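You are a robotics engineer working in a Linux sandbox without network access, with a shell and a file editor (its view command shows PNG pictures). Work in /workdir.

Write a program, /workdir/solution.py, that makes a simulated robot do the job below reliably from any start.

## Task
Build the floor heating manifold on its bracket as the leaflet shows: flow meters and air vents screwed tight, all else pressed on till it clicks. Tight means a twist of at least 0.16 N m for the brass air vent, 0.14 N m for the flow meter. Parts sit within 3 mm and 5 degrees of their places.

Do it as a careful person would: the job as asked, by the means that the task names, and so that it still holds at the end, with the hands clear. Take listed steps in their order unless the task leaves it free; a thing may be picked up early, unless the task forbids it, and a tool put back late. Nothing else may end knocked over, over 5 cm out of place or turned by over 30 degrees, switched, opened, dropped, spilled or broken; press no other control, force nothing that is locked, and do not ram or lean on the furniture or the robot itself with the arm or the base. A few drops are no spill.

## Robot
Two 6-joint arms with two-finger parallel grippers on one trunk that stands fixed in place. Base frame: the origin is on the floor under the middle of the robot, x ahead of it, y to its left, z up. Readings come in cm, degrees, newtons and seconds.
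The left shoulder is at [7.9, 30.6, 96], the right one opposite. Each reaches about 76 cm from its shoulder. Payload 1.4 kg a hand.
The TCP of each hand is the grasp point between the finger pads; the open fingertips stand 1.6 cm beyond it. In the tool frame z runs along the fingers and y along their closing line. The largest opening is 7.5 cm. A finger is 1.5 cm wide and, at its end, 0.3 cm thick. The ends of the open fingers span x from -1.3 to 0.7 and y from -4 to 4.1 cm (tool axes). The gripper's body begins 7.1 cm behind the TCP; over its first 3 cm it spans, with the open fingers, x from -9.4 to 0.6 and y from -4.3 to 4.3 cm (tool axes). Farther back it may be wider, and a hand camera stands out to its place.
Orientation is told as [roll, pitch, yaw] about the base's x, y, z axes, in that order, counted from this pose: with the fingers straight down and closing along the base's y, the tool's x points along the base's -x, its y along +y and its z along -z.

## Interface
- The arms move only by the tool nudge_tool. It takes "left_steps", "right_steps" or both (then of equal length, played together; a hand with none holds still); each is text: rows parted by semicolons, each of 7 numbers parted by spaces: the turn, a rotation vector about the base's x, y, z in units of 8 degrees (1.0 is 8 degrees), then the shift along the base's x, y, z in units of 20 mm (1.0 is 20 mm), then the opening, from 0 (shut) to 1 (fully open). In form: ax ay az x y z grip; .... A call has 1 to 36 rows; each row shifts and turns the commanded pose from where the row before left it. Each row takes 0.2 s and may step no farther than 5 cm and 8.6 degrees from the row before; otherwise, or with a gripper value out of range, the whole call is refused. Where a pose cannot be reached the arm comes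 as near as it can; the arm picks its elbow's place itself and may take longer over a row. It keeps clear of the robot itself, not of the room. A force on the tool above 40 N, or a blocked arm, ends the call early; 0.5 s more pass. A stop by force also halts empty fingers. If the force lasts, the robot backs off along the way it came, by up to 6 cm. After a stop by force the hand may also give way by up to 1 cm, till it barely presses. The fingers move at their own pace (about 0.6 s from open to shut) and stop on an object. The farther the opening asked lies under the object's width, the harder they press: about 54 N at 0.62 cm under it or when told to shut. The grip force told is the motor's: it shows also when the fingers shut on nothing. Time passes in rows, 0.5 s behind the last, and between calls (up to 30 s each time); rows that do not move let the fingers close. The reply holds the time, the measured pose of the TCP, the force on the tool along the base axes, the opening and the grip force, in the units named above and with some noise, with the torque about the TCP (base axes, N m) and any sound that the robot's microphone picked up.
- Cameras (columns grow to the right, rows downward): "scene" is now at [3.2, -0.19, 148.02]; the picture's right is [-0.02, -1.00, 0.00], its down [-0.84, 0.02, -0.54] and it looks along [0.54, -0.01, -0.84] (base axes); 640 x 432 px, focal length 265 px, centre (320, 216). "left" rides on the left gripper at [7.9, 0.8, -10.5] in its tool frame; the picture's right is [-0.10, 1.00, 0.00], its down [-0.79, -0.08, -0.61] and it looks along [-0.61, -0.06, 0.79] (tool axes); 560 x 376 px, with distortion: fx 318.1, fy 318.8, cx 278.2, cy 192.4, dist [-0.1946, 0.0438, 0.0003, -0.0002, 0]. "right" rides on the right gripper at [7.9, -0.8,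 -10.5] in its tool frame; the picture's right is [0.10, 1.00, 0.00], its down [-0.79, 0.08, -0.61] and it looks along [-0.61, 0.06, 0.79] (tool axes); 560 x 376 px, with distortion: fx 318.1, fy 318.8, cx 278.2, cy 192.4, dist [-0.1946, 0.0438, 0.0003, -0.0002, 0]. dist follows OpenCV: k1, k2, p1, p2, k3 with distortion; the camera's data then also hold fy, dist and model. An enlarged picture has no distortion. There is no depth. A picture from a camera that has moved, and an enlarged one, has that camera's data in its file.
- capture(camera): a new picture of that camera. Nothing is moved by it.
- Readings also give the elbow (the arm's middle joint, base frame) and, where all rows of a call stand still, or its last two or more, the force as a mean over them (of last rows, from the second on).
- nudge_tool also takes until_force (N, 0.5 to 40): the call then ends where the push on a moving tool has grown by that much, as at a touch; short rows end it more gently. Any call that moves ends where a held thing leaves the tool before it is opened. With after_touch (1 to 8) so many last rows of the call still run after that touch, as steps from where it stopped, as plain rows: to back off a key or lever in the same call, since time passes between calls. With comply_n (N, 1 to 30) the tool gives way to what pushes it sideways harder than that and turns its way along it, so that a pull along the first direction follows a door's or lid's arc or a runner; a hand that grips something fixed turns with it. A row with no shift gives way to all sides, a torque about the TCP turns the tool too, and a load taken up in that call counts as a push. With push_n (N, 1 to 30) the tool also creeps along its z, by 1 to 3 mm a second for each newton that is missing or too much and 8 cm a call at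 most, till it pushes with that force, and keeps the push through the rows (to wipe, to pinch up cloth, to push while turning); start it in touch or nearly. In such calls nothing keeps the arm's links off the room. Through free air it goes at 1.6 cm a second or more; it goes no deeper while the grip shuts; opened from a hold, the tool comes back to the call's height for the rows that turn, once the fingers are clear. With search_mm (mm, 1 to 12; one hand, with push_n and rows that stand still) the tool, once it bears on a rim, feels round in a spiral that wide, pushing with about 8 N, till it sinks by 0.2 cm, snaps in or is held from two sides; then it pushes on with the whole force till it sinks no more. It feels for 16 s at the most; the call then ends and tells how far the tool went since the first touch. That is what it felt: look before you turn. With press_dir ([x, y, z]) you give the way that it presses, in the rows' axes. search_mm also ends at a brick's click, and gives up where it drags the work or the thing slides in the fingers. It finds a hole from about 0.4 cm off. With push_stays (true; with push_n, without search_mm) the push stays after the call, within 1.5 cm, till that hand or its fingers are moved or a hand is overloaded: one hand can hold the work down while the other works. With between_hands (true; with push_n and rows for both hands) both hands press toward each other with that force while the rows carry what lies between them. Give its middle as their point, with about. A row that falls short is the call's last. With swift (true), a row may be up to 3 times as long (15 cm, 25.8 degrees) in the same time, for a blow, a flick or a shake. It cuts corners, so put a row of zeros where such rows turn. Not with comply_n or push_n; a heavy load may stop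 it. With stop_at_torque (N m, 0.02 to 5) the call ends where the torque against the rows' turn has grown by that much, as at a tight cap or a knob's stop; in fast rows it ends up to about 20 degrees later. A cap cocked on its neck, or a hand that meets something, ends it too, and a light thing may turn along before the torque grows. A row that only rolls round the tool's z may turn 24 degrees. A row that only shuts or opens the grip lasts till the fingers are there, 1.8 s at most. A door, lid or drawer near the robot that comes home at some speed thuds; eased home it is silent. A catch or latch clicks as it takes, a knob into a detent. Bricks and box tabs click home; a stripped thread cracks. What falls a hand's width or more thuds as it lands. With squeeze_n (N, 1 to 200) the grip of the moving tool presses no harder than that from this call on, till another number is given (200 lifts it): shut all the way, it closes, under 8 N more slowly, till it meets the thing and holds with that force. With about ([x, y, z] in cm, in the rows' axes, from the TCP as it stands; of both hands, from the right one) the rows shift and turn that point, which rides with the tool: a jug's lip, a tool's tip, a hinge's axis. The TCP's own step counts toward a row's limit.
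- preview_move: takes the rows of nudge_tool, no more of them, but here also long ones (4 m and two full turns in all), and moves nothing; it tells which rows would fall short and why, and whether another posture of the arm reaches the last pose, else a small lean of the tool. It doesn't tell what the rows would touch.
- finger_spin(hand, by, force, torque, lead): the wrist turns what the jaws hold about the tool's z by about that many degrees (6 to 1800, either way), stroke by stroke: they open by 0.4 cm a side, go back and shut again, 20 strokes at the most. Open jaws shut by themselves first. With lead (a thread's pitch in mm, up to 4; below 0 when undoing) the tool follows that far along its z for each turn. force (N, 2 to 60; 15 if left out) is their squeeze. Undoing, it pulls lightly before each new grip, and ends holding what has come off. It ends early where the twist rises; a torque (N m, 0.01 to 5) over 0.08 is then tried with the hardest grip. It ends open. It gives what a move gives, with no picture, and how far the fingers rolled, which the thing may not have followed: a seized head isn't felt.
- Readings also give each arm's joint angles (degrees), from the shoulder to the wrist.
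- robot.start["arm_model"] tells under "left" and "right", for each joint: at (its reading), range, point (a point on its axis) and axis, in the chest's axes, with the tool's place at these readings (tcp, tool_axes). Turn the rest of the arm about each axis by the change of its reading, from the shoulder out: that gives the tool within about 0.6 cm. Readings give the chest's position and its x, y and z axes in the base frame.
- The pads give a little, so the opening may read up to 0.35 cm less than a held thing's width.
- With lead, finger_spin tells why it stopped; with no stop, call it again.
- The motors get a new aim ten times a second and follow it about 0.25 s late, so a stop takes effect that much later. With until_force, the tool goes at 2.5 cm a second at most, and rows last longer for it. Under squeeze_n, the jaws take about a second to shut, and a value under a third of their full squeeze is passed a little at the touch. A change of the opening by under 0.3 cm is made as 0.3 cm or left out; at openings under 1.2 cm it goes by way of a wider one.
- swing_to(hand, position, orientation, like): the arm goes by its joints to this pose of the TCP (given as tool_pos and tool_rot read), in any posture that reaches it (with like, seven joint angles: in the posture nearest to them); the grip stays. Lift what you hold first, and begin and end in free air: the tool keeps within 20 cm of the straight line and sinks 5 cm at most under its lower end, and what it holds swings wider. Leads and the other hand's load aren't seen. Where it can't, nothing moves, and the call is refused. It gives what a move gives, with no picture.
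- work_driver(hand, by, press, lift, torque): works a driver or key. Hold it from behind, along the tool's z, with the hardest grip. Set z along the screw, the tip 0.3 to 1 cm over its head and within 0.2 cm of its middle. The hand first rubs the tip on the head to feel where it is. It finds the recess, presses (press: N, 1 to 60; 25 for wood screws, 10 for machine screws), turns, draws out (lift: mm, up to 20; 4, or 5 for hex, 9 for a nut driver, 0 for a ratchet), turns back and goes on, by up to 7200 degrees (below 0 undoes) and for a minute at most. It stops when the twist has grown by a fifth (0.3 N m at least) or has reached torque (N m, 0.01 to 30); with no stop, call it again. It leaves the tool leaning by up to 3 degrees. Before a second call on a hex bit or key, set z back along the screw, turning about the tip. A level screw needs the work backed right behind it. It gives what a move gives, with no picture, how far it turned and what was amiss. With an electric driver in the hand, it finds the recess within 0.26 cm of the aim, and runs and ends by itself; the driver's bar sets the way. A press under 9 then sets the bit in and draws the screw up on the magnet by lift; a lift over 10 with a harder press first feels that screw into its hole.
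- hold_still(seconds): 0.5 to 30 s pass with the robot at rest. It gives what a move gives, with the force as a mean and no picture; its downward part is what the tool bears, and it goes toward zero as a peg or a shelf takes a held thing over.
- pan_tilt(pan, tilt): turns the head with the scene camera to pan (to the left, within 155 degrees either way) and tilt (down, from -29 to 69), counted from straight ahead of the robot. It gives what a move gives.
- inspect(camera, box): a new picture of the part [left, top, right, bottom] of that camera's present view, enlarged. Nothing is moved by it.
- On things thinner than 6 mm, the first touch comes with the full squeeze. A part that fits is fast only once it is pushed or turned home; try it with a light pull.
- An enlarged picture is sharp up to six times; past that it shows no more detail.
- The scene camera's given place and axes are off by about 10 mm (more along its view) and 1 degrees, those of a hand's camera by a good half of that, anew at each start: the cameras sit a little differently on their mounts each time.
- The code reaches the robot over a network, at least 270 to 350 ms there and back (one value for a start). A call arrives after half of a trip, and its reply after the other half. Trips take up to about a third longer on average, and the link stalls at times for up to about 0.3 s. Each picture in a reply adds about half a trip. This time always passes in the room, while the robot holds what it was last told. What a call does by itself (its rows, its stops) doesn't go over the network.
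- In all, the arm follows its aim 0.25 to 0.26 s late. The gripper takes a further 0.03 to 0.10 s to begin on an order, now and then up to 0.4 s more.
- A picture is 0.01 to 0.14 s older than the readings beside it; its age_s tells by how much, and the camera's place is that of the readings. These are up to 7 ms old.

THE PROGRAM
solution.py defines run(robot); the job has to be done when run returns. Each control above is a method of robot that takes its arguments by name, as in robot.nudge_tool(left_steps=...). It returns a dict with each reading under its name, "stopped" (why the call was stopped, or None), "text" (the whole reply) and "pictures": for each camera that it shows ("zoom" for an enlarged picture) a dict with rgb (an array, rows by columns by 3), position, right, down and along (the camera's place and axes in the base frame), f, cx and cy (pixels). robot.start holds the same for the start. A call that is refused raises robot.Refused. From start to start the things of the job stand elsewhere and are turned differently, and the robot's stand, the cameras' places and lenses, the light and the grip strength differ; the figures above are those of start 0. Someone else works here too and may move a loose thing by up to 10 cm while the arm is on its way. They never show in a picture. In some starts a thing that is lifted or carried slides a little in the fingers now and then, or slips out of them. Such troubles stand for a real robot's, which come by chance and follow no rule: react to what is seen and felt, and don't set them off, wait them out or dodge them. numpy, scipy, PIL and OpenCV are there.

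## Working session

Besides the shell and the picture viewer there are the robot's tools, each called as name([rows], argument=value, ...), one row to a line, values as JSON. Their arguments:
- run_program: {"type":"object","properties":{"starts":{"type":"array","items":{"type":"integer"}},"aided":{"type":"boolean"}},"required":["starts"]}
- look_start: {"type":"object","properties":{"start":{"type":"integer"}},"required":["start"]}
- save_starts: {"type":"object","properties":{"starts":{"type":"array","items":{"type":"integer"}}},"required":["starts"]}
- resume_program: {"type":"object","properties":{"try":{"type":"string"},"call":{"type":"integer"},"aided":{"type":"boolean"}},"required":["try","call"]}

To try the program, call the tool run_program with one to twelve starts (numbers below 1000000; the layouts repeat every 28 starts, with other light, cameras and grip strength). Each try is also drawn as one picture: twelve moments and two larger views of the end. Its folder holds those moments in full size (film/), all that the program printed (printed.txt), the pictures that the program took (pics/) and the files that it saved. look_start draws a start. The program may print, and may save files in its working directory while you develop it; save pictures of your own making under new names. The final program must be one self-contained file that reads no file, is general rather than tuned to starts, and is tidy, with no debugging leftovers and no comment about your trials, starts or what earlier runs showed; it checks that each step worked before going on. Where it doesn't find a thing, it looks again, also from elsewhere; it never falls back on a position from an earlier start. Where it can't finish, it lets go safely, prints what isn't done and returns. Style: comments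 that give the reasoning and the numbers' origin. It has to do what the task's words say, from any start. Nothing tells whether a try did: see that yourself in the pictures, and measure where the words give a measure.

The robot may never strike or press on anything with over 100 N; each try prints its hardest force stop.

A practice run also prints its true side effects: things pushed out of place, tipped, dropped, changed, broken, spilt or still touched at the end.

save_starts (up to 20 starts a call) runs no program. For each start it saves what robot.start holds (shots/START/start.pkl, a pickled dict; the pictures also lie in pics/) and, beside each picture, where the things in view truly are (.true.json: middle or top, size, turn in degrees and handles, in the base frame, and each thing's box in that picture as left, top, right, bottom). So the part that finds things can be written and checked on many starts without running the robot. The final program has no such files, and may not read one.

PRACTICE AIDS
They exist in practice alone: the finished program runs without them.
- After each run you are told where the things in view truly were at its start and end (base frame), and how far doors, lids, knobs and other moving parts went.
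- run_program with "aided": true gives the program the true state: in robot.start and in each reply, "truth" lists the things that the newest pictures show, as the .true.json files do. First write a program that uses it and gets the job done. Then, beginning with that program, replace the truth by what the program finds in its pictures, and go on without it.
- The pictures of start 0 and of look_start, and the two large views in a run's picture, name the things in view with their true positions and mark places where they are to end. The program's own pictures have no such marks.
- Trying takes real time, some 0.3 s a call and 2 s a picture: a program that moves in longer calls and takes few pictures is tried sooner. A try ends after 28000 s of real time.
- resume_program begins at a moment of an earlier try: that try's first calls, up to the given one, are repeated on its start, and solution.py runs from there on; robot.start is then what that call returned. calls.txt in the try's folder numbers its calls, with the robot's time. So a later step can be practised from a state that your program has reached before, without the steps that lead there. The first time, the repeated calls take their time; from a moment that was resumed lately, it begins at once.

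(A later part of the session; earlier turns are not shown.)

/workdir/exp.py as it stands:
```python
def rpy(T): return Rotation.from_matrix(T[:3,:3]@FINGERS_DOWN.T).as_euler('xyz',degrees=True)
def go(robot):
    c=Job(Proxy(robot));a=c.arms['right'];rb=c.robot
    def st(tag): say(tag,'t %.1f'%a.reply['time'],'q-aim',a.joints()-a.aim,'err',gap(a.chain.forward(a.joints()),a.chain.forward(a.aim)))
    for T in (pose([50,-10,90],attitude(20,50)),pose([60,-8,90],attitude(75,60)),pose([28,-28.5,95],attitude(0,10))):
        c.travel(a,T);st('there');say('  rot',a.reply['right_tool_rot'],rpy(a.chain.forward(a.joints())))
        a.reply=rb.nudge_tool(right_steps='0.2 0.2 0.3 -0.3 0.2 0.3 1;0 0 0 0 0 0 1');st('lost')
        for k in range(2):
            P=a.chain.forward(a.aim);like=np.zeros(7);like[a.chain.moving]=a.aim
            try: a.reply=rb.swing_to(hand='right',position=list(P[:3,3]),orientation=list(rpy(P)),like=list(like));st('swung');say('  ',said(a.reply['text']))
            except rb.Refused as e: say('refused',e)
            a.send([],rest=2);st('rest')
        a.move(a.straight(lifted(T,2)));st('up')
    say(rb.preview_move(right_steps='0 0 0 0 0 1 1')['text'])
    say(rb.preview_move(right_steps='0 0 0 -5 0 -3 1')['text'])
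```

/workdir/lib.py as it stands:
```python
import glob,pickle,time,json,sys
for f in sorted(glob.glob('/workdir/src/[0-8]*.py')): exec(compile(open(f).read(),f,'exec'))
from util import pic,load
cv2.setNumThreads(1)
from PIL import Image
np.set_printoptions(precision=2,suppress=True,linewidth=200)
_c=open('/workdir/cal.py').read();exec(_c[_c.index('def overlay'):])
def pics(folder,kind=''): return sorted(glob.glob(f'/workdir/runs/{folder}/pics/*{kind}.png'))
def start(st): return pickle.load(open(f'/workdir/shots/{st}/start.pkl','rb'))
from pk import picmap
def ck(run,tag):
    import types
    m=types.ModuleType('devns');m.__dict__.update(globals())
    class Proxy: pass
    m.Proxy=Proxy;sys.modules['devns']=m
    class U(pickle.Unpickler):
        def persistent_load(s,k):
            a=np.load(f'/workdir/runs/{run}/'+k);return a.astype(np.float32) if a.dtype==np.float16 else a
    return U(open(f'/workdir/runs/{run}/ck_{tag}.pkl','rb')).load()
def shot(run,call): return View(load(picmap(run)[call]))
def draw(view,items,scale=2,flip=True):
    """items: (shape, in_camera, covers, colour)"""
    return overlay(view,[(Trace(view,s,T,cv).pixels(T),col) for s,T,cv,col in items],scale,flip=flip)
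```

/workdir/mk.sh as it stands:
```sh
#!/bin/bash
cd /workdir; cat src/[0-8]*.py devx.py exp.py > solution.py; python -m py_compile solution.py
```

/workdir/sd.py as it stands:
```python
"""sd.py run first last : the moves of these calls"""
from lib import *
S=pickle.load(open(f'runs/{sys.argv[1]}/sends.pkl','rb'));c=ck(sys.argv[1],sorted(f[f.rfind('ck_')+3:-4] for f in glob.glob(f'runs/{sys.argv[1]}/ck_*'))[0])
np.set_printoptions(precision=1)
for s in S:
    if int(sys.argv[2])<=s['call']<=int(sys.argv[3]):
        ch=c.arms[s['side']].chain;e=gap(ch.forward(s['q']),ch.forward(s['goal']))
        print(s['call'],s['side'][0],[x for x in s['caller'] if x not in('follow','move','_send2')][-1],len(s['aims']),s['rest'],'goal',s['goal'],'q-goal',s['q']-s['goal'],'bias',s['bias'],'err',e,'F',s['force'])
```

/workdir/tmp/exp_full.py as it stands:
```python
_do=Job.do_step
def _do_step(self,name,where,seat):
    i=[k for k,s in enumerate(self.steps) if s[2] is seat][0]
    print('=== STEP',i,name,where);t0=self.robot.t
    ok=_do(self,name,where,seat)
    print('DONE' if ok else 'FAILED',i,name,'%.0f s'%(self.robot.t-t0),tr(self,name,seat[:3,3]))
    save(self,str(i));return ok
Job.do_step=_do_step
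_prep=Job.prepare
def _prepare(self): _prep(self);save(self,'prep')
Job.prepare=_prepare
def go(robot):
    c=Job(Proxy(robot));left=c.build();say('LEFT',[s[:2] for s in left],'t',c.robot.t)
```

```bash
cd /workdir; cp tmp/exp_full.py exp.py; ./mk.sh
```

```text
(no output)
```

run_program(starts=[63,60,69,70,71,72,73,56,85,86,87,88], aided=true)

```text
start 63: the program ran to its end; ended at 1875 s after 852 calls; force stops 0; side effects: none; picture: runs/051_start63/film.png
truly, at the start (base frame, cm): red flow bar middle [48.5, 21.2, 78.3], turned 4.0 degrees; blue return bar middle [49.0, 13.2, 78.3], turned 4.0 degrees; flow meter middle [66.2, -32.8, 78.6], turned -105.0 degrees; flow meter middle [64.6, -38.6, 78.6], turned -105.0 degrees; red locking collar middle [46.2, 1.0, 74.9], turned -59.0 degrees; red locking collar middle [45.6, -7.5, 74.9], turned -102.0 degrees; red locking collar middle [39.5, -3.9, 74.9], turned -86.0 degrees; brass air vent middle [60.4, -31.3, 78.3], turned -105.0 degrees; brass air vent middle [57.3, -42.9, 78.3], turned -105.0 degrees; white valve head middle [43.1, -20.9, 76.7], turned -116.0 degrees; white valve head middle [41.1, -33.7, 76.7], turned -73.0 degrees; white valve head middle [42.4, -40.9, 76.7], turned -87.0 degrees; red thermometer middle [54.1, -29.7, 75.8], turned -105.0 degrees; blue thermometer middle [51.0, -41.3, 75.8], turned -105.0 degrees; drilled parts block middle [58.6, -37.1, 75.1], turned -105.0 degrees; bar rest middle [49.5, 17.3, 75.3], turned -86.0 degrees
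truly, at the end (base frame, cm): red flow bar middle [62.5, -5.8, 84.3], turned -90.0 degrees; blue return bar middle [52.5, -5.8, 80.3], turned -90.0 degrees; flow meter middle [62.5, -12.0, 89.0], turned -68.0 degrees; flow meter middle [62.5, -6.5, 89.0], turned -90.0 degrees; flow meter middle [62.5, -1.0, 89.0], turned -83.0 degrees; red locking collar middle [62.5, -12.0, 87.9], turned -60.0 degrees; red locking collar middle [62.5, -6.5, 87.9], turned -102.0 degrees; red locking collar middle [62.5, -1.0, 87.9], turned -79.0 degrees; brass air vent middle [52.5, -18.3, 84.7], turned -69.0 degrees; brass air vent middle [62.5, -18.3, 88.7], turned -102.0 degrees; white valve head middle [52.5, -1.0, 84.9], turned -79.0 degrees; white valve head middle [52.4, -12.0, 84.9], turned -75.0 degrees; white valve head middle [52.4, -6.5, 84.9], turned -87.0 degrees; red thermometer middle [62.5, 5.3, 87.5], turned -114.0 degrees; blue thermometer middle [52.5, 5.3, 83.5], turned -129.0 degrees; bar rest middle [49.5, 17.3, 75.3], turned -86.0 degrees
LEFT [] t 1874.5

start 60: the program ran to its end; ended at 2046 s after 951 calls; force stops 2, the hardest at 52 N; side effects: none; picture: runs/051_start60/film.png
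truly, at the start (base frame, cm): red flow bar middle [48.6, 28.8, 78.3], turned 6.0 degrees; blue return bar middle [49.4, 20.8, 78.3], turned 6.0 degrees; flow meter middle [67.7, -27.3, 78.6], turned -90.0 degrees; flow meter middle [67.7, -33.3, 78.6], turned -90.0 degrees; flow meter middle [67.7, -39.3, 78.6], turned -90.0 degrees; red locking collar middle [42.6, 9.0, 74.9], turned -102.0 degrees; red locking collar middle [43.3, 0.9, 74.9], turned -68.0 degrees; red locking collar middle [43.5, -10.5, 74.9], turned -61.0 degrees; brass air vent middle [61.7, -27.3, 78.3], turned -90.0 degrees; brass air vent middle [61.7, -39.3, 78.3], turned -90.0 degrees; white valve head middle [45.4, -21.1, 76.7], turned -65.0 degrees; white valve head middle [42.7, -28.9, 76.7], turned -96.0 degrees; white valve head middle [46.1, -35.6, 76.7], turned -102.0 degrees; red thermometer middle [55.2, -27.2, 75.8], turned -90.0 degrees; blue thermometer middle [55.2, -39.2, 75.8], turned -90.0 degrees; bar rest middle [49.7, 24.9, 75.3], turned -84.0 degrees
truly, at the end (base frame, cm): red flow bar middle [62.5, -0.8, 84.3], turned -90.0 degrees; blue return bar middle [52.5, -0.8, 80.3], turned -90.0 degrees; flow meter middle [62.5, -1.5, 89.0], turned 1.0 degrees; flow meter middle [62.5, 4.0, 89.0], turned -32.0 degrees; flow meter middle [62.5, -7.0, 89.0], turned -9.0 degrees; red locking collar middle [62.5, 4.0, 87.9], turned -116.0 degrees; red locking collar middle [62.5, -7.0, 87.9], turned -93.0 degrees; red locking collar middle [62.5, -1.5, 87.9], turned -43.0 degrees; brass air vent middle [62.5, -13.3, 88.7], turned -82.0 degrees; brass air vent middle [52.5, -13.3, 84.7], turned -110.0 degrees; white valve head middle [52.5, -1.5, 84.9], turned -29.0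 degrees; white valve head middle [52.5, 4.0, 84.9], turned -60.0 degrees; white valve head middle [52.4, -7.0, 84.9], turned -88.0 degrees; red thermometer middle [62.5, 10.3, 87.6], turned -79.0 degrees; blue thermometer middle [52.5, 10.3, 83.5], turned -91.0 degrees; bar rest middle [49.8, 24.9, 75.3], turned -84.0 degrees
LEFT [] t 2045.4

start 69: the program ran to its end; ended at 1802 s after 848 calls; force stops 0; side effects: none; picture: runs/051_start69/film.png
truly, at the start (base frame, cm): red flow bar middle [52.4, 23.5, 78.3], turned 18.0 degrees; blue return bar middle [54.9, 15.9, 78.3], turned 18.0 degrees; flow meter middle [67.1, -28.8, 78.6], turned -102.0 degrees; flow meter middle [65.9, -34.7, 78.6], turned -102.0 degrees; flow meter middle [64.6, -40.6, 78.6], turned -102.0 degrees; red locking collar middle [45.0, 3.7, 74.9], turned -67.0 degrees; red locking collar middle [44.6, -7.7, 74.9], turned -82.0 degrees; red locking collar middle [44.3, -2.4, 74.9], turned -92.0 degrees; brass air vent middle [61.2, -27.6, 78.3], turned -102.0 degrees; brass air vent middle [58.8, -39.3, 78.3], turned -102.0 degrees; white valve head middle [40.3, -20.1, 76.7], turned -74.0 degrees; white valve head middle [45.4, -26.4, 76.7], turned -94.0 degrees; white valve head middle [41.7, -40.3, 76.7], turned -66.0 degrees; red thermometer middle [54.9, -26.2, 75.8], turned -102.0 degrees; blue thermometer middle [52.4, -38.0, 75.8], turned -102.0 degrees; bar rest middle [54.4, 20.0, 75.3], turned -72.0 degrees
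truly, at the end (base frame, cm): red flow bar middle [62.5, -5.8, 84.3], turned -90.0 degrees; blue return bar middle [52.5, -5.8, 80.3], turned -90.0 degrees; flow meter middle [62.5, -12.0, 89.0], turned -62.0 degrees; flow meter middle [62.5, -1.0, 89.0], turned -42.0 degrees; flow meter middle [62.5, -6.5, 89.0], turned -52.0 degrees; red locking collar middle [62.5, -12.0, 87.9], turned -83.0 degrees; red locking collar middle [62.5, -1.0, 87.9], turned -81.0 degrees; red locking collar middle [62.5, -6.5, 87.9], turned -91.0 degrees; brass air vent middle [52.5, -18.3, 84.7], turned -102.0 degrees; brass air vent middle [62.5, -18.3, 88.7], turned -95.0 degrees; white valve head middle [52.5, -1.0, 84.9], turned -76.0 degrees; white valve head middle [52.3, -12.1, 84.9], turned -95.0 degrees; white valve head middle [52.5, -6.5, 84.8], turned -66.0 degrees; red thermometer middle [62.5, 5.3, 87.5], turned -110.0 degrees; blue thermometer middle [52.6, 5.3, 83.5], turned -102.0 degrees; bar rest middle [54.3, 20.0, 75.3], turned -72.0 degrees
LEFT [] t 1801.5

start 70: the program ran to its end; ended at 1856 s after 852 calls; force stops 0; side effects: none; picture: runs/051_start70/film.png
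truly, at the start (base frame, cm): red flow bar middle [48.9, 29.2, 78.3], turned 10.0 degrees; blue return bar middle [50.3, 21.3, 78.3], turned 10.0 degrees; flow meter middle [66.5, -29.6, 78.6], turned -101.0 degrees; flow meter middle [65.3, -35.5, 78.6], turned -101.0 degrees; flow meter middle [64.2, -41.4, 78.6], turned -101.0 degrees; red locking collar middle [44.0, 11.6, 74.9], turned -78.0 degrees; red locking collar middle [41.3, 1.5, 74.9], turned -125.0 degrees; red locking collar middle [45.1, -15.2, 74.9], turned -106.0 degrees; brass air vent middle [60.6, -28.5, 78.3], turned -101.0 degrees; brass air vent middle [58.3, -40.2, 78.3], turned -101.0 degrees; white valve head middle [43.7, -21.0, 76.7], turned -91.0 degrees; white valve head middle [40.6, -27.2, 76.7], turned -106.0 degrees; white valve head middle [42.7, -40.5, 76.7], turned -102.0 degrees; red thermometer middle [54.2, -27.2, 75.8], turned -101.0 degrees; blue thermometer middle [51.9, -39.0, 75.8], turned -101.0 degrees; bar rest middle [50.3, 25.4, 75.3], turned -80.0 degrees
truly, at the end (base frame, cm): red flow bar middle [62.5, -0.8, 84.3], turned -90.0 degrees; blue return bar middle [52.5, -0.8, 80.3], turned -90.0 degrees; flow meter middle [62.5, -7.0, 89.0], turned -55.0 degrees; flow meter middle [62.5, -1.5, 89.0], turned -86.0 degrees; flow meter middle [62.5, 4.0, 89.0], turned -93.0 degrees; red locking collar middle [62.5, -1.5, 87.9], turned -110.0 degrees; red locking collar middle [62.5, 4.0, 87.9], turned -154.0 degrees; red locking collar middle [62.5, -7.0, 87.9], turned -91.0 degrees; brass air vent middle [52.6, -13.3, 84.7], turned -81.0 degrees; brass air vent middle [62.5, -13.3, 88.7], turned -94.0 degrees; white valve head middle [52.5, -7.0, 84.9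], turned -54.0 degrees; white valve head middle [52.4, -1.6, 84.9], turned -55.0 degrees; white valve head middle [52.5, 4.0, 84.8], turned -49.0 degrees; red thermometer middle [62.5, 10.3, 87.5], turned -71.0 degrees; blue thermometer middle [52.4, 10.3, 83.5], turned -72.0 degrees; bar rest middle [50.3, 25.4, 75.3], turned -80.0 degrees
LEFT [] t 1855.9

start 71: the program ran to its end; ended at 1865 s after 859 calls; force stops 0; side effects: none; picture: runs/051_start71/film.png
truly, at the start (base frame, cm): red flow bar middle [52.2, 30.7, 78.3], turned -5.0 degrees; blue return bar middle [51.5, 22.8, 78.3], turned -5.0 degrees; flow meter middle [64.9, -29.6, 78.6], turned -97.0 degrees; flow meter middle [64.2, -35.6, 78.6], turned -97.0 degrees; red locking collar middle [42.0, 7.5, 74.9], turned -73.0 degrees; red locking collar middle [45.9, 0.3, 74.9], turned -85.0 degrees; red locking collar middle [42.2, -8.1, 74.9], turned -93.0 degrees; brass air vent middle [58.9, -28.9, 78.3], turned -97.0 degrees; white valve head middle [53.1, -20.3, 76.7], turned -58.0 degrees; white valve head middle [40.8, -27.6, 76.7], turned -107.0 degrees; white valve head middle [43.6, -35.9, 76.7], turned -77.0 degrees; red thermometer middle [52.5, -28.2, 75.8], turned -97.0 degrees; blue thermometer middle [51.1, -40.1, 75.8], turned -97.0 degrees; bar rest middle [52.6, 26.7, 75.3], turned -95.0 degrees; drilled parts block middle [58.0, -34.9, 75.1], turned -97.0 degrees
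truly, at the end (base frame, cm): red flow bar middle [62.5, -0.8, 84.3], turned -90.0 degrees; blue return bar middle [52.5, -0.8, 80.3], turned -90.0 degrees; flow meter middle [62.5, -7.0, 89.0], turned -51.0 degrees; flow meter middle [62.5, 4.0, 89.0], turned -35.0 degrees; flow meter middle [62.5, -1.5, 89.0], turned -63.0 degrees; red locking collar middle [62.5, 4.0, 87.9], turned -95.0 degrees; red locking collar middle [62.5, -7.0, 87.9], turned -87.0 degrees; red locking collar middle [62.5, -1.5, 87.9], turned -75.0 degrees; brass air vent middle [52.5, -13.3, 84.7], turned -62.0 degrees; brass air vent middle [62.5, -13.3, 88.7], turned -81.0 degrees; white valve head middle [52.5, -7.0, 84.8], turned -81.0 degrees; white valve head middle [52.4, 4.0, 84.9], turned -71.0 degrees; white valve head middle [52.4, -1.5, 84.9], turned -2.0 degrees; red thermometer middle [62.5, 10.3, 87.5], turned -60.0 degrees; blue thermometer middle [52.5, 10.3, 83.5], turned -81.0 degrees; bar rest middle [52.6, 26.7, 75.3], turned -95.0 degrees
LEFT [] t 1864.6

start 72: the program ran to its end; ended at 1748 s after 864 calls; force stops 0; side effects: none; picture: runs/051_start72/film.png
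truly, at the start (base frame, cm): red flow bar middle [53.8, 36.1, 78.3], turned 10.0 degrees; blue return bar middle [55.1, 28.2, 78.3], turned 10.0 degrees; flow meter middle [66.5, -24.9, 78.6], turned -101.0 degrees; flow meter middle [65.4, -30.8, 78.6], turned -101.0 degrees; flow meter middle [64.3, -36.7, 78.6], turned -101.0 degrees; red locking collar middle [43.8, 7.3, 74.9], turned -94.0 degrees; red locking collar middle [44.2, -2.6, 74.9], turned -64.0 degrees; red locking collar middle [40.7, -9.8, 74.9], turned -65.0 degrees; brass air vent middle [60.6, -23.7, 78.3], turned -101.0 degrees; brass air vent middle [58.4, -35.5, 78.3], turned -101.0 degrees; white valve head middle [42.4, -20.2, 76.7], turned -108.0 degrees; white valve head middle [41.6, -29.8, 76.7], turned -70.0 degrees; white valve head middle [42.1, -36.0, 76.7], turned -89.0 degrees; red thermometer middle [54.3, -22.5, 75.8], turned -101.0 degrees; blue thermometer middle [52.0, -34.3, 75.8], turned -101.0 degrees; drilled parts block middle [59.3, -29.6, 75.1], turned -101.0 degrees
truly, at the end (base frame, cm): red flow bar middle [62.5, -0.8, 84.3], turned -90.0 degrees; blue return bar middle [52.5, -0.8, 80.3], turned -90.0 degrees; flow meter middle [62.5, -7.0, 89.0], turned -59.0 degrees; flow meter middle [62.5, -1.5, 89.0], turned -40.0 degrees; flow meter middle [62.5, 4.0, 89.4], turned 36.0 degrees; red locking collar middle [62.5, 4.0, 88.3], turned -75.0 degrees; red locking collar middle [44.2, -2.6, 74.9], turned -64.0 degrees; red locking collar middle [40.7, -9.8, 74.9], turned -65.0 degrees; brass air vent middle [52.5, -13.3, 84.7], turned -48.0 degrees; brass air vent middle [62.6, -13.3, 88.7], turned -102.0 degrees; white valve head middle [42.4, -20.2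, 76.7], turned -108.0 degrees; white valve head middle [41.6, -29.8, 76.7], turned -70.0 degrees; white valve head middle [42.1, -36.0, 76.7], turned -89.0 degrees; red thermometer middle [54.3, -22.5, 75.8], turned -101.0 degrees; blue thermometer middle [52.0, -34.3, 75.8], turned -101.0 degrees; bar rest middle [55.2, 32.3, 75.3], turned -80.0 degrees
LEFT [('collar', 'left meter'), ('collar', 'middle meter'), ('collar', 'right meter'), ('valve head', 'left boss'), ('valve head', 'middle boss'), ('valve head', 'right boss'), ('red thermometer', 'red bar'), ('blue thermometer', 'blue bar')] t 1748.1

start 73: the program ran to its end; ended at 2306 s after 1120 calls; force stops 2, the hardest at 40 N; side effects: none; picture: runs/051_start73/film.png
truly, at the start (base frame, cm): red flow bar middle [53.0, 31.8, 78.3], turned 24.0 degrees; blue return bar middle [56.2, 24.5, 78.3], turned 24.0 degrees; flow meter middle [62.9, -21.2, 78.6], turned -75.0 degrees; flow meter middle [64.5, -27.0, 78.6], turned -75.0 degrees; flow meter middle [66.0, -32.8, 78.6], turned -75.0 degrees; red locking collar middle [44.3, 4.1, 74.9], turned -94.0 degrees; red locking collar middle [44.5, -3.1, 74.9], turned -111.0 degrees; red locking collar middle [42.5, -14.9, 74.9], turned -82.0 degrees; brass air vent middle [57.1, -22.8, 78.3], turned -75.0 degrees; brass air vent middle [60.3, -34.3, 78.3], turned -75.0 degrees; white valve head middle [41.1, -20.8, 76.7], turned -79.0 degrees; white valve head middle [42.1, -30.2, 76.7], turned -104.0 degrees; white valve head middle [40.9, -39.6, 76.7], turned -94.0 degrees; red thermometer middle [50.8, -24.5, 75.8], turned -75.0 degrees; blue thermometer middle [54.0, -36.1, 75.8], turned -75.0 degrees; bar rest middle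 [55.3, 28.5, 75.3], turned -66.0 degrees
truly, at the end (base frame, cm): red flow bar middle [62.5, -0.8, 84.3], turned -90.0 degrees; blue return bar middle [52.5, -0.8, 80.3], turned -90.0 degrees; flow meter middle [62.5, -1.5, 89.0], turned -69.0 degrees; flow meter middle [62.5, -7.0, 89.0], turned -39.0 degrees; flow meter middle [62.5, 4.0, 89.0], turned -76.0 degrees; red locking collar middle [62.5, 4.0, 87.9], turned -80.0 degrees; red locking collar middle [62.5, -1.5, 87.9], turned -81.0 degrees; red locking collar middle [62.5, -7.0, 87.9], turned -11.0 degrees; brass air vent middle [62.6, -13.3, 88.7], turned -68.0 degrees; brass air vent middle [52.4, -13.3, 84.7], turned -72.0 degrees; white valve head middle [52.5, -7.0, 84.8], turned -103.0 degrees; white valve head middle [52.5, -1.5, 84.8], turned -105.0 degrees; white valve head middle [52.5, 4.0, 84.8], turned -6.0 degrees; red thermometer middle [62.5, 10.3, 87.5], turned -47.0 degrees; blue thermometer middle [52.6, 10.3, 83.5], turned -91.0 degrees; bar rest middle [55.3, 28.5, 75.3], turned -66.0 degrees
LEFT [] t 2305.9

start 56: the program ran to its end; ended at 1786 s after 704 calls; force stops 0; side effects: none; picture: runs/051_start56/film.png
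truly, at the start (base frame, cm): red flow bar middle [49.3, 28.2, 78.3], turned 23.0 degrees; blue return bar middle [52.4, 20.8, 78.3], turned 23.0 degrees; flow meter middle [68.7, -28.8, 78.6], turned -97.0 degrees; flow meter middle [68.0, -34.7, 78.6], turned -97.0 degrees; flow meter middle [67.2, -40.7, 78.6], turned -97.0 degrees; red locking collar middle [45.2, 4.8, 74.9], turned -81.0 degrees; red locking collar middle [41.5, -7.4, 74.9], turned -108.0 degrees; red locking collar middle [44.7, -14.5, 74.9], turned -66.0 degrees; brass air vent middle [62.7, -28.1, 78.3], turned -97.0 degrees; brass air vent middle [61.3, -40.0, 78.3], turned -97.0 degrees; white valve head middle [44.8, -20.9, 76.7], turned -63.0 degrees; white valve head middle [46.9, -34.9, 76.7], turned -100.0 degrees; white valve head middle [43.7, -44.6, 76.7], turned -88.0 degrees; red thermometer middle [56.2, -27.3, 75.8], turned -97.0 degrees; blue thermometer middle [54.8, -39.2, 75.8], turned -97.0 degrees; bar rest middle [51.5, 24.8, 75.3], turned -67.0 degrees
truly, at the end (base frame, cm): red flow bar middle [62.5, -5.8, 84.3], turned -90.0 degrees; blue return bar middle [52.5, -5.8, 80.3], turned -90.0 degrees; flow meter middle [69.8, -20.6, 75.2], turned -120.0 degrees; flow meter middle [62.5, -1.0, 89.0], turned -26.0 degrees; flow meter middle [62.5, -6.5, 89.0], turned -59.0 degrees; red locking collar middle [45.2, 4.8, 74.9], turned -81.0 degrees; red locking collar middle [41.5, -7.4, 74.9], turned -108.0 degrees; red locking collar middle [44.7, -14.5, 74.9], turned -66.0 degrees; brass air vent middle [52.6, -18.3, 84.7], turned -72.0 degrees; brass air vent middle [62.5, -18.3, 88.7], turned -104.0 degrees; white valve head middle [44.8, -20.9, 76.7], turned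 -63.0 degrees; white valve head middle [46.9, -34.9, 76.7], turned -100.0 degrees; white valve head middle [43.7, -44.6, 76.7], turned -88.0 degrees; red thermometer middle [56.2, -27.3, 75.8], turned -97.0 degrees; blue thermometer middle [54.8, -39.2, 75.8], turned -97.0 degrees; bar rest middle [51.6, 24.8, 75.3], turned -67.0 degrees
LEFT [('flow meter', 'right socket'), ('collar', 'left meter'), ('collar', 'middle meter'), ('collar', 'right meter'), ('valve head', 'left boss'), ('valve head', 'middle boss'), ('valve head', 'right boss'), ('red thermometer', 'red bar'), ('blue thermometer', 'blue bar')] t 1785.7

start 85: the program ran to its end; ended at 1842 s after 839 calls; force stops 0; side effects: none; picture: runs/051_start85/film.png
truly, at the start (base frame, cm): red flow bar middle [53.3, 22.6, 78.3], turned 10.0 degrees; blue return bar middle [54.7, 14.7, 78.3], turned 10.0 degrees; flow meter middle [65.4, -30.2, 78.6], turned -86.0 degrees; flow meter middle [65.8, -36.1, 78.6], turned -86.0 degrees; flow meter middle [66.2, -42.1, 78.6], turned -86.0 degrees; red locking collar middle [40.6, 3.2, 74.9], turned -101.0 degrees; red locking collar middle [42.8, -4.1, 74.9], turned -114.0 degrees; red locking collar middle [42.6, -11.0, 74.9], turned -109.0 degrees; brass air vent middle [59.4, -30.6, 78.3], turned -86.0 degrees; brass air vent middle [60.2, -42.5, 78.3], turned -86.0 degrees; white valve head middle [42.2, -22.3, 76.7], turned -60.0 degrees; white valve head middle [43.1, -33.1, 76.7], turned -110.0 degrees; white valve head middle [43.5, -40.4, 76.7], turned -86.0 degrees; red thermometer middle [52.9, -31.0, 75.8], turned -86.0 degrees; blue thermometer middle [53.7, -43.0, 75.8], turned -86.0 degrees; bar rest middle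 [54.7, 18.8, 75.3], turned -80.0 degrees
truly, at the end (base frame, cm): red flow bar middle [62.5, -5.8, 84.3], turned -90.0 degrees; blue return bar middle [52.5, -5.8, 80.3], turned -90.0 degrees; flow meter middle [62.5, -1.0, 89.0], turned -71.0 degrees; flow meter middle [62.5, -6.5, 89.0], turned -24.0 degrees; flow meter middle [62.5, -12.0, 89.0], turned -7.0 degrees; red locking collar middle [62.5, -1.0, 87.9], turned -93.0 degrees; red locking collar middle [62.5, -12.0, 87.9], turned -117.0 degrees; red locking collar middle [62.5, -6.5, 87.9], turned -88.0 degrees; brass air vent middle [62.5, -18.3, 88.7], turned -75.0 degrees; brass air vent middle [52.5, -18.3, 84.7], turned -101.0 degrees; white valve head middle [52.5, -1.0, 84.9], turned -60.0 degrees; white valve head middle [52.4, -6.5, 84.9], turned -59.0 degrees; white valve head middle [52.5, -12.0, 84.9], turned -87.0 degrees; red thermometer middle [62.5, 5.3, 87.5], turned -94.0 degrees; blue thermometer middle [52.5, 5.3, 83.5], turned -41.0 degrees; drilled parts block middle [59.6, -36.6, 75.1], turned -86.0 degrees
LEFT [] t 1841.3

start 86: the program ran to its end; ended at 1945 s after 897 calls; force stops 0; side effects: none; picture: runs/051_start86/film.png
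truly, at the start (base frame, cm): red flow bar middle [48.6, 31.2, 78.3], turned -3.0 degrees; blue return bar middle [48.2, 23.2, 78.3], turned -3.0 degrees; flow meter middle [67.2, -21.6, 78.6], turned -91.0 degrees; flow meter middle [67.1, -27.6, 78.6], turned -91.0 degrees; flow meter middle [67.0, -33.6, 78.6], turned -91.0 degrees; red locking collar middle [42.3, 12.3, 74.9], turned -120.0 degrees; red locking collar middle [43.1, 4.8, 74.9], turned -106.0 degrees; red locking collar middle [42.4, -11.0, 74.9], turned -99.0 degrees; brass air vent middle [61.2, -21.5, 78.3], turned -91.0 degrees; brass air vent middle [61.0, -33.5, 78.3], turned -91.0 degrees; white valve head middle [45.7, -22.6, 76.7], turned -112.0 degrees; white valve head middle [45.4, -29.5, 76.7], turned -112.0 degrees; white valve head middle [42.9, -38.0, 76.7], turned -79.0 degrees; red thermometer middle [54.7, -21.4, 75.8], turned -91.0 degrees; blue thermometer middle [54.5, -33.4, 75.8], turned -91.0 degrees; bar rest middle [49.1, 27.2, 75.3], turned -93.0 degrees
truly, at the end (base frame, cm): red flow bar middle [62.5, -0.8, 84.3], turned -90.0 degrees; blue return bar middle [52.5, -0.8, 80.3], turned -90.0 degrees; flow meter middle [62.5, -7.0, 89.0], turned -61.0 degrees; flow meter middle [62.5, 4.0, 89.0], turned -46.0 degrees; flow meter middle [62.5, -1.5, 89.0], turned -63.0 degrees; red locking collar middle [62.5, 4.0, 87.9], turned -136.0 degrees; red locking collar middle [62.5, -7.0, 87.9], turned -112.0 degrees; red locking collar middle [62.5, -1.5, 87.9], turned -84.0 degrees; brass air vent middle [52.5, -13.3, 84.7], turned -126.0 degrees; brass air vent middle [62.5, -13.3, 88.7], turned -92.0 degrees; white valve head middle [52.5, -7.0, 84.8], turned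 -99.0 degrees; white valve head middle [52.5, -1.5, 84.9], turned -76.0 degrees; white valve head middle [52.4, 4.0, 84.9], turned -79.0 degrees; red thermometer middle [62.5, 10.3, 87.5], turned -165.0 degrees; blue thermometer middle [52.5, 10.3, 83.5], turned -70.0 degrees; bar rest middle [49.1, 27.2, 75.3], turned -93.0 degrees
LEFT [] t 1945.0

start 87: the program ran to its end; ended at 1826 s after 816 calls; force stops 0; side effects: none; picture: runs/051_start87/film.png
truly, at the start (base frame, cm): red flow bar middle [51.9, 24.3, 78.3], turned 2.0 degrees; blue return bar middle [52.2, 16.3, 78.3], turned 2.0 degrees; flow meter middle [59.1, -31.5, 78.6], turned -75.0 degrees; flow meter middle [60.7, -37.3, 78.6], turned -75.0 degrees; flow meter middle [62.2, -43.0, 78.6], turned -75.0 degrees; red locking collar middle [40.1, 1.6, 74.9], turned -99.0 degrees; red locking collar middle [40.2, -7.5, 74.9], turned -72.0 degrees; red locking collar middle [39.7, -15.8, 74.9], turned -67.0 degrees; brass air vent middle [53.3, -33.0, 78.3], turned -75.0 degrees; brass air vent middle [56.4, -44.6, 78.3], turned -75.0 degrees; white valve head middle [35.7, -22.1, 76.7], turned -92.0 degrees; white valve head middle [38.9, -29.1, 76.7], turned -70.0 degrees; white valve head middle [36.6, -39.1, 76.7], turned -72.0 degrees; red thermometer middle [47.0, -34.7, 75.8], turned -75.0 degrees; blue thermometer middle [50.2, -46.3, 75.8], turned -75.0 degrees; bar rest middle [52.8, 20.4, 75.3], turned -88.0 degrees
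truly, at the end (base frame, cm): red flow bar middle [57.5, -5.8, 84.3], turned -90.0 degrees; blue return bar middle [47.5, -5.8, 80.3], turned -90.0 degrees; flow meter middle [57.5, -6.5, 89.0], turned -72.0 degrees; flow meter middle [57.5, -1.0, 89.0], turned -23.0 degrees; flow meter middle [57.5, -12.0, 89.0], turned -27.0 degrees; red locking collar middle [57.5, -1.0, 87.9], turned -120.0 degrees; red locking collar middle [57.5, -12.0, 87.9], turned -81.0 degrees; red locking collar middle [57.5, -6.5, 87.9], turned -30.0 degrees; brass air vent middle [57.6, -18.3, 88.7], turned -60.0 degrees; brass air vent middle [47.6, -18.3, 84.7], turned 0.0 degrees; white valve head middle [47.4, -1.0, 84.8], turned -92.0 degrees; white valve head middle [47.5, -6.5, 84.8], turned 5.0 degrees; white valve head middle [47.5, -12.1, 84.9], turned -20.0 degrees; red thermometer middle [57.4, 5.3, 87.5], turned -22.0 degrees; blue thermometer middle [47.4, 5.3, 83.5], turned -53.0 degrees; drilled parts block middle [54.6, -38.9, 75.1], turned -75.0 degrees
LEFT [] t 1825.7

start 88: the program ran to its end; ended at 1917 s after 897 calls; force stops 0; side effects: none; picture: runs/051_start88/film.png
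truly, at the start (base frame, cm): red flow bar middle [48.6, 28.8, 78.3], turned 6.0 degrees; blue return bar middle [49.4, 20.8, 78.3], turned 6.0 degrees; flow meter middle [67.7, -27.3, 78.6], turned -90.0 degrees; flow meter middle [67.7, -33.3, 78.6], turned -90.0 degrees; flow meter middle [67.7, -39.3, 78.6], turned -90.0 degrees; red locking collar middle [42.6, 9.0, 74.9], turned -102.0 degrees; red locking collar middle [43.3, 0.9, 74.9], turned -68.0 degrees; red locking collar middle [43.5, -10.5, 74.9], turned -61.0 degrees; brass air vent middle [61.7, -27.3, 78.3], turned -90.0 degrees; brass air vent middle [61.7, -39.3, 78.3], turned -90.0 degrees; white valve head middle [45.4, -21.1, 76.7], turned -65.0 degrees; white valve head middle [42.7, -28.9, 76.7], turned -96.0 degrees; white valve head middle [46.1, -35.6, 76.7], turned -102.0 degrees; red thermometer middle [55.2, -27.2, 75.8], turned -90.0 degrees; blue thermometer middle [55.2, -39.2, 75.8], turned -90.0 degrees; bar rest middle [49.7, 24.9, 75.3], turned -84.0 degrees
truly, at the end (base frame, cm): red flow bar middle [62.5, -0.8, 84.3], turned -90.0 degrees; blue return bar middle [52.5, -0.8, 80.3], turned -90.0 degrees; flow meter middle [62.5, -1.5, 89.0], turned 0.0 degrees; flow meter middle [62.5, 4.0, 89.0], turned -30.0 degrees; flow meter middle [62.5, -7.0, 89.0], turned -75.0 degrees; red locking collar middle [62.5, 4.0, 87.9], turned -157.0 degrees; red locking collar middle [62.5, -1.5, 87.9], turned -68.0 degrees; red locking collar middle [62.5, -7.0, 87.9], turned -47.0 degrees; brass air vent middle [62.5, -13.3, 88.7], turned -82.0 degrees; brass air vent middle [52.5, -13.3, 84.7], turned -90.0 degrees; white valve head middle [52.5, -7.0, 84.9], turned -13.0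 degrees; white valve head middle [52.5, 4.0, 84.9], turned -97.0 degrees; white valve head middle [52.5, -1.5, 84.8], turned -51.0 degrees; red thermometer middle [62.5, 10.3, 87.5], turned -39.0 degrees; blue thermometer middle [52.5, 10.3, 83.5], turned -75.0 degrees; bar rest middle [49.7, 24.9, 75.3], turned -84.0 degrees
LEFT [] t 1916.8
```

```bash
cd /workdir; ls; cat sm.sh; ./sm.sh 051 | head -70
```

```text
__pycache__
c1.py
c2.py
c3.py
c4.py
c5.py
c6.py
c7.py
cal.py
dev.py
devarm.py
devx.py
e1.py
e2.py
e3.py
e4.py
ed.py
exp.py
final.py
gl.py
he.py
kin.py
last.sh
lib.py
mk.sh
montage.py
mv.py
ov.py
pe.sh
pics
pk.py
ps.py
res.sh
runs
sd.py
sec.sh
shots
sm.sh
solution.py
src
start0
t1.py
t10.py
t11.py
t12.py
t13.py
t14.py
t15.py
t16.py
t2.py
t20.py
t21.py
t22.py
t3.py
t30.py
t31.py
t32.py
t4.py
t40.py
t41.py
t42.py
t43.py
t44.py
t45.py
t46.py
t5.py
t50.py
t51.py
t52.py
t53.py
t54.py
t55.py
t6.py
t60.py
t61.py
t62.py
t63.py
t64.py
t65.py
t66.py
t67.py
t7.py
t8.py
t9.py
tmp
util.py
#!/bin/bash
# sm.sh run  -> troubles and failed steps of all starts of a run
for d in /workdir/runs/$1_start*; do echo "## $(basename $d) $(grep -c ^DONE $d/log.txt) done"; grep -vE '^\[[0-9]+ [0-9]+\]|^CHECK|^DONE|PRESS|TRUTH|^=== |SAID \[.heard|torque grew|^ +\[[01]\., |^LEFT|SAID \[.hardest|SAID.*left the tool' $d/log.txt | uniq -c | sed -E 's/; the commanded pose is now the measured one//; s/^ +1 //' | cut -c1-${2:-170}; done
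## 051_start56 6 done
flow meter, left socket: the flow meter is not where it was
flow meter, right socket: no flow meter is in sight
      2 flow meter, right socket: no hand can bring the flow meter to its place
FAILED 4 flow meter 172 s [62.5, -6.5] t0 z85.8
flow meter, right socket: no hand can bring the flow meter to its place
   [608] SAID ["right hand out of reach, approached as far as the arm can: row 6 (row 6: the arm would meet the robot's body; short by 2.2 cm and 2.0 degrees)"]
flow meter, right socket: right arm fell short of a row
flow meter, right socket: no flow meter is in sight
FAILED 4 flow meter 162 s [62.5, -6.5] t0 z85.8
flow meter, right socket: no flow meter is in sight
   [681] SAID ["right hand out of reach, approached as far as the arm can: row 6 (row 6: the arm would meet the robot's body; short by 2.2 cm and 2.0 degrees)"]
flow meter, right socket: right arm fell short of a row
   [702] SAID ["right hand out of reach, approached as far as the arm can: row 6 (row 6: the arm would meet the robot's body; short by 2.1 cm and 2.0 degrees)"]
flow meter, right socket: right arm fell short of a row
FAILED 4 flow meter 220 s [62.5, -6.5] t0 z85.8
## 051_start60 15 done
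collar, right meter: right arm stopped in row 12 (right hand): the held thing left the tool
   [860] SAID ['stopped in row 4 (left hand): the force on the tool passed its limit at 52 N (the readings are from after the stop)']
red thermometer, red bar: left arm stopped in row 4 (left hand): the force on the tool passed its limit at 52 N (the readings are from after the stop)
   [887] SAID ['stopped in row 4 (left hand): the force on the tool passed its limit at 51 N (the readings are from after the stop)']
red thermometer, red bar: left arm stopped in row 4 (left hand): the force on the tool passed its limit at 51 N (the readings are from after the stop)
## 051_start63 15 done
## 051_start69 15 done
## 051_start70 15 done
   [581] SAID ["right hand out of reach, approached as far as the arm can: row 1 (row 1: the arm can't take that pose from this posture; short by 0.0 cm and 3.0 degrees)"
## 051_start71 15 done
## 051_start72 7 done
flow meter, middle socket: right arm stays 0.9 cm off its aim
      3 collar, left meter: the collar does not click
FAILED 7 collar 210 s [62.5, 4.0] t1 z87.7
      3 collar, left meter: the collar does not click
FAILED 7 collar 160 s [62.5, 4.0] t1 z87.5
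      3 collar, left meter: the collar does not click
FAILED 7 collar 161 s [62.5, 4.0] t1 z87.6
## 051_start73 15 done
flow meter, middle socket: right arm stopped in row 5 (right hand): the held thing left the tool
   [277] SAID ["right hand out of reach, approached as far as the arm can: row 1 (row 1: the arm can't take that pose from this posture; short by 0.0 cm and 3.0 degrees)"
   [310] SAID ['stopped in row 6 (right hand): the force on the tool passed its limit at 40 N (the readings are from after the stop)']
flow meter, middle socket: right arm stopped in row 6 (right hand): the force on the tool passed its limit at 40 N (the readings are from after the stop)
flow meter, middle socket: right arm stopped in row 5 (right hand): the held thing left the tool
FAILED 3 flow meter 274 s [62.5, -1.5] t0 z86.0
   [642] SAID ['stopped in row 9 (right hand): the force on the tool passed its limit at 40 N (the readings are from after the stop)']
flow meter, right socket: right arm stopped in row 9 (right hand): the force on the tool passed its limit at 40 N (the readings are from after the stop)
   [911] SAID ['stopped in row 32 (right hand): the arm was blocked']
collar, right meter: right arm stopped in row 32 (right hand): the arm was blocked
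## 051_start85 15 done
## 051_start86 15 done
red bar, rear rail: left arm stopped in row 4 (left hand): the held thing left the tool
## 051_start87 15 done
## 051_start88 15 done
collar, left meter: the collar is not where it was
```

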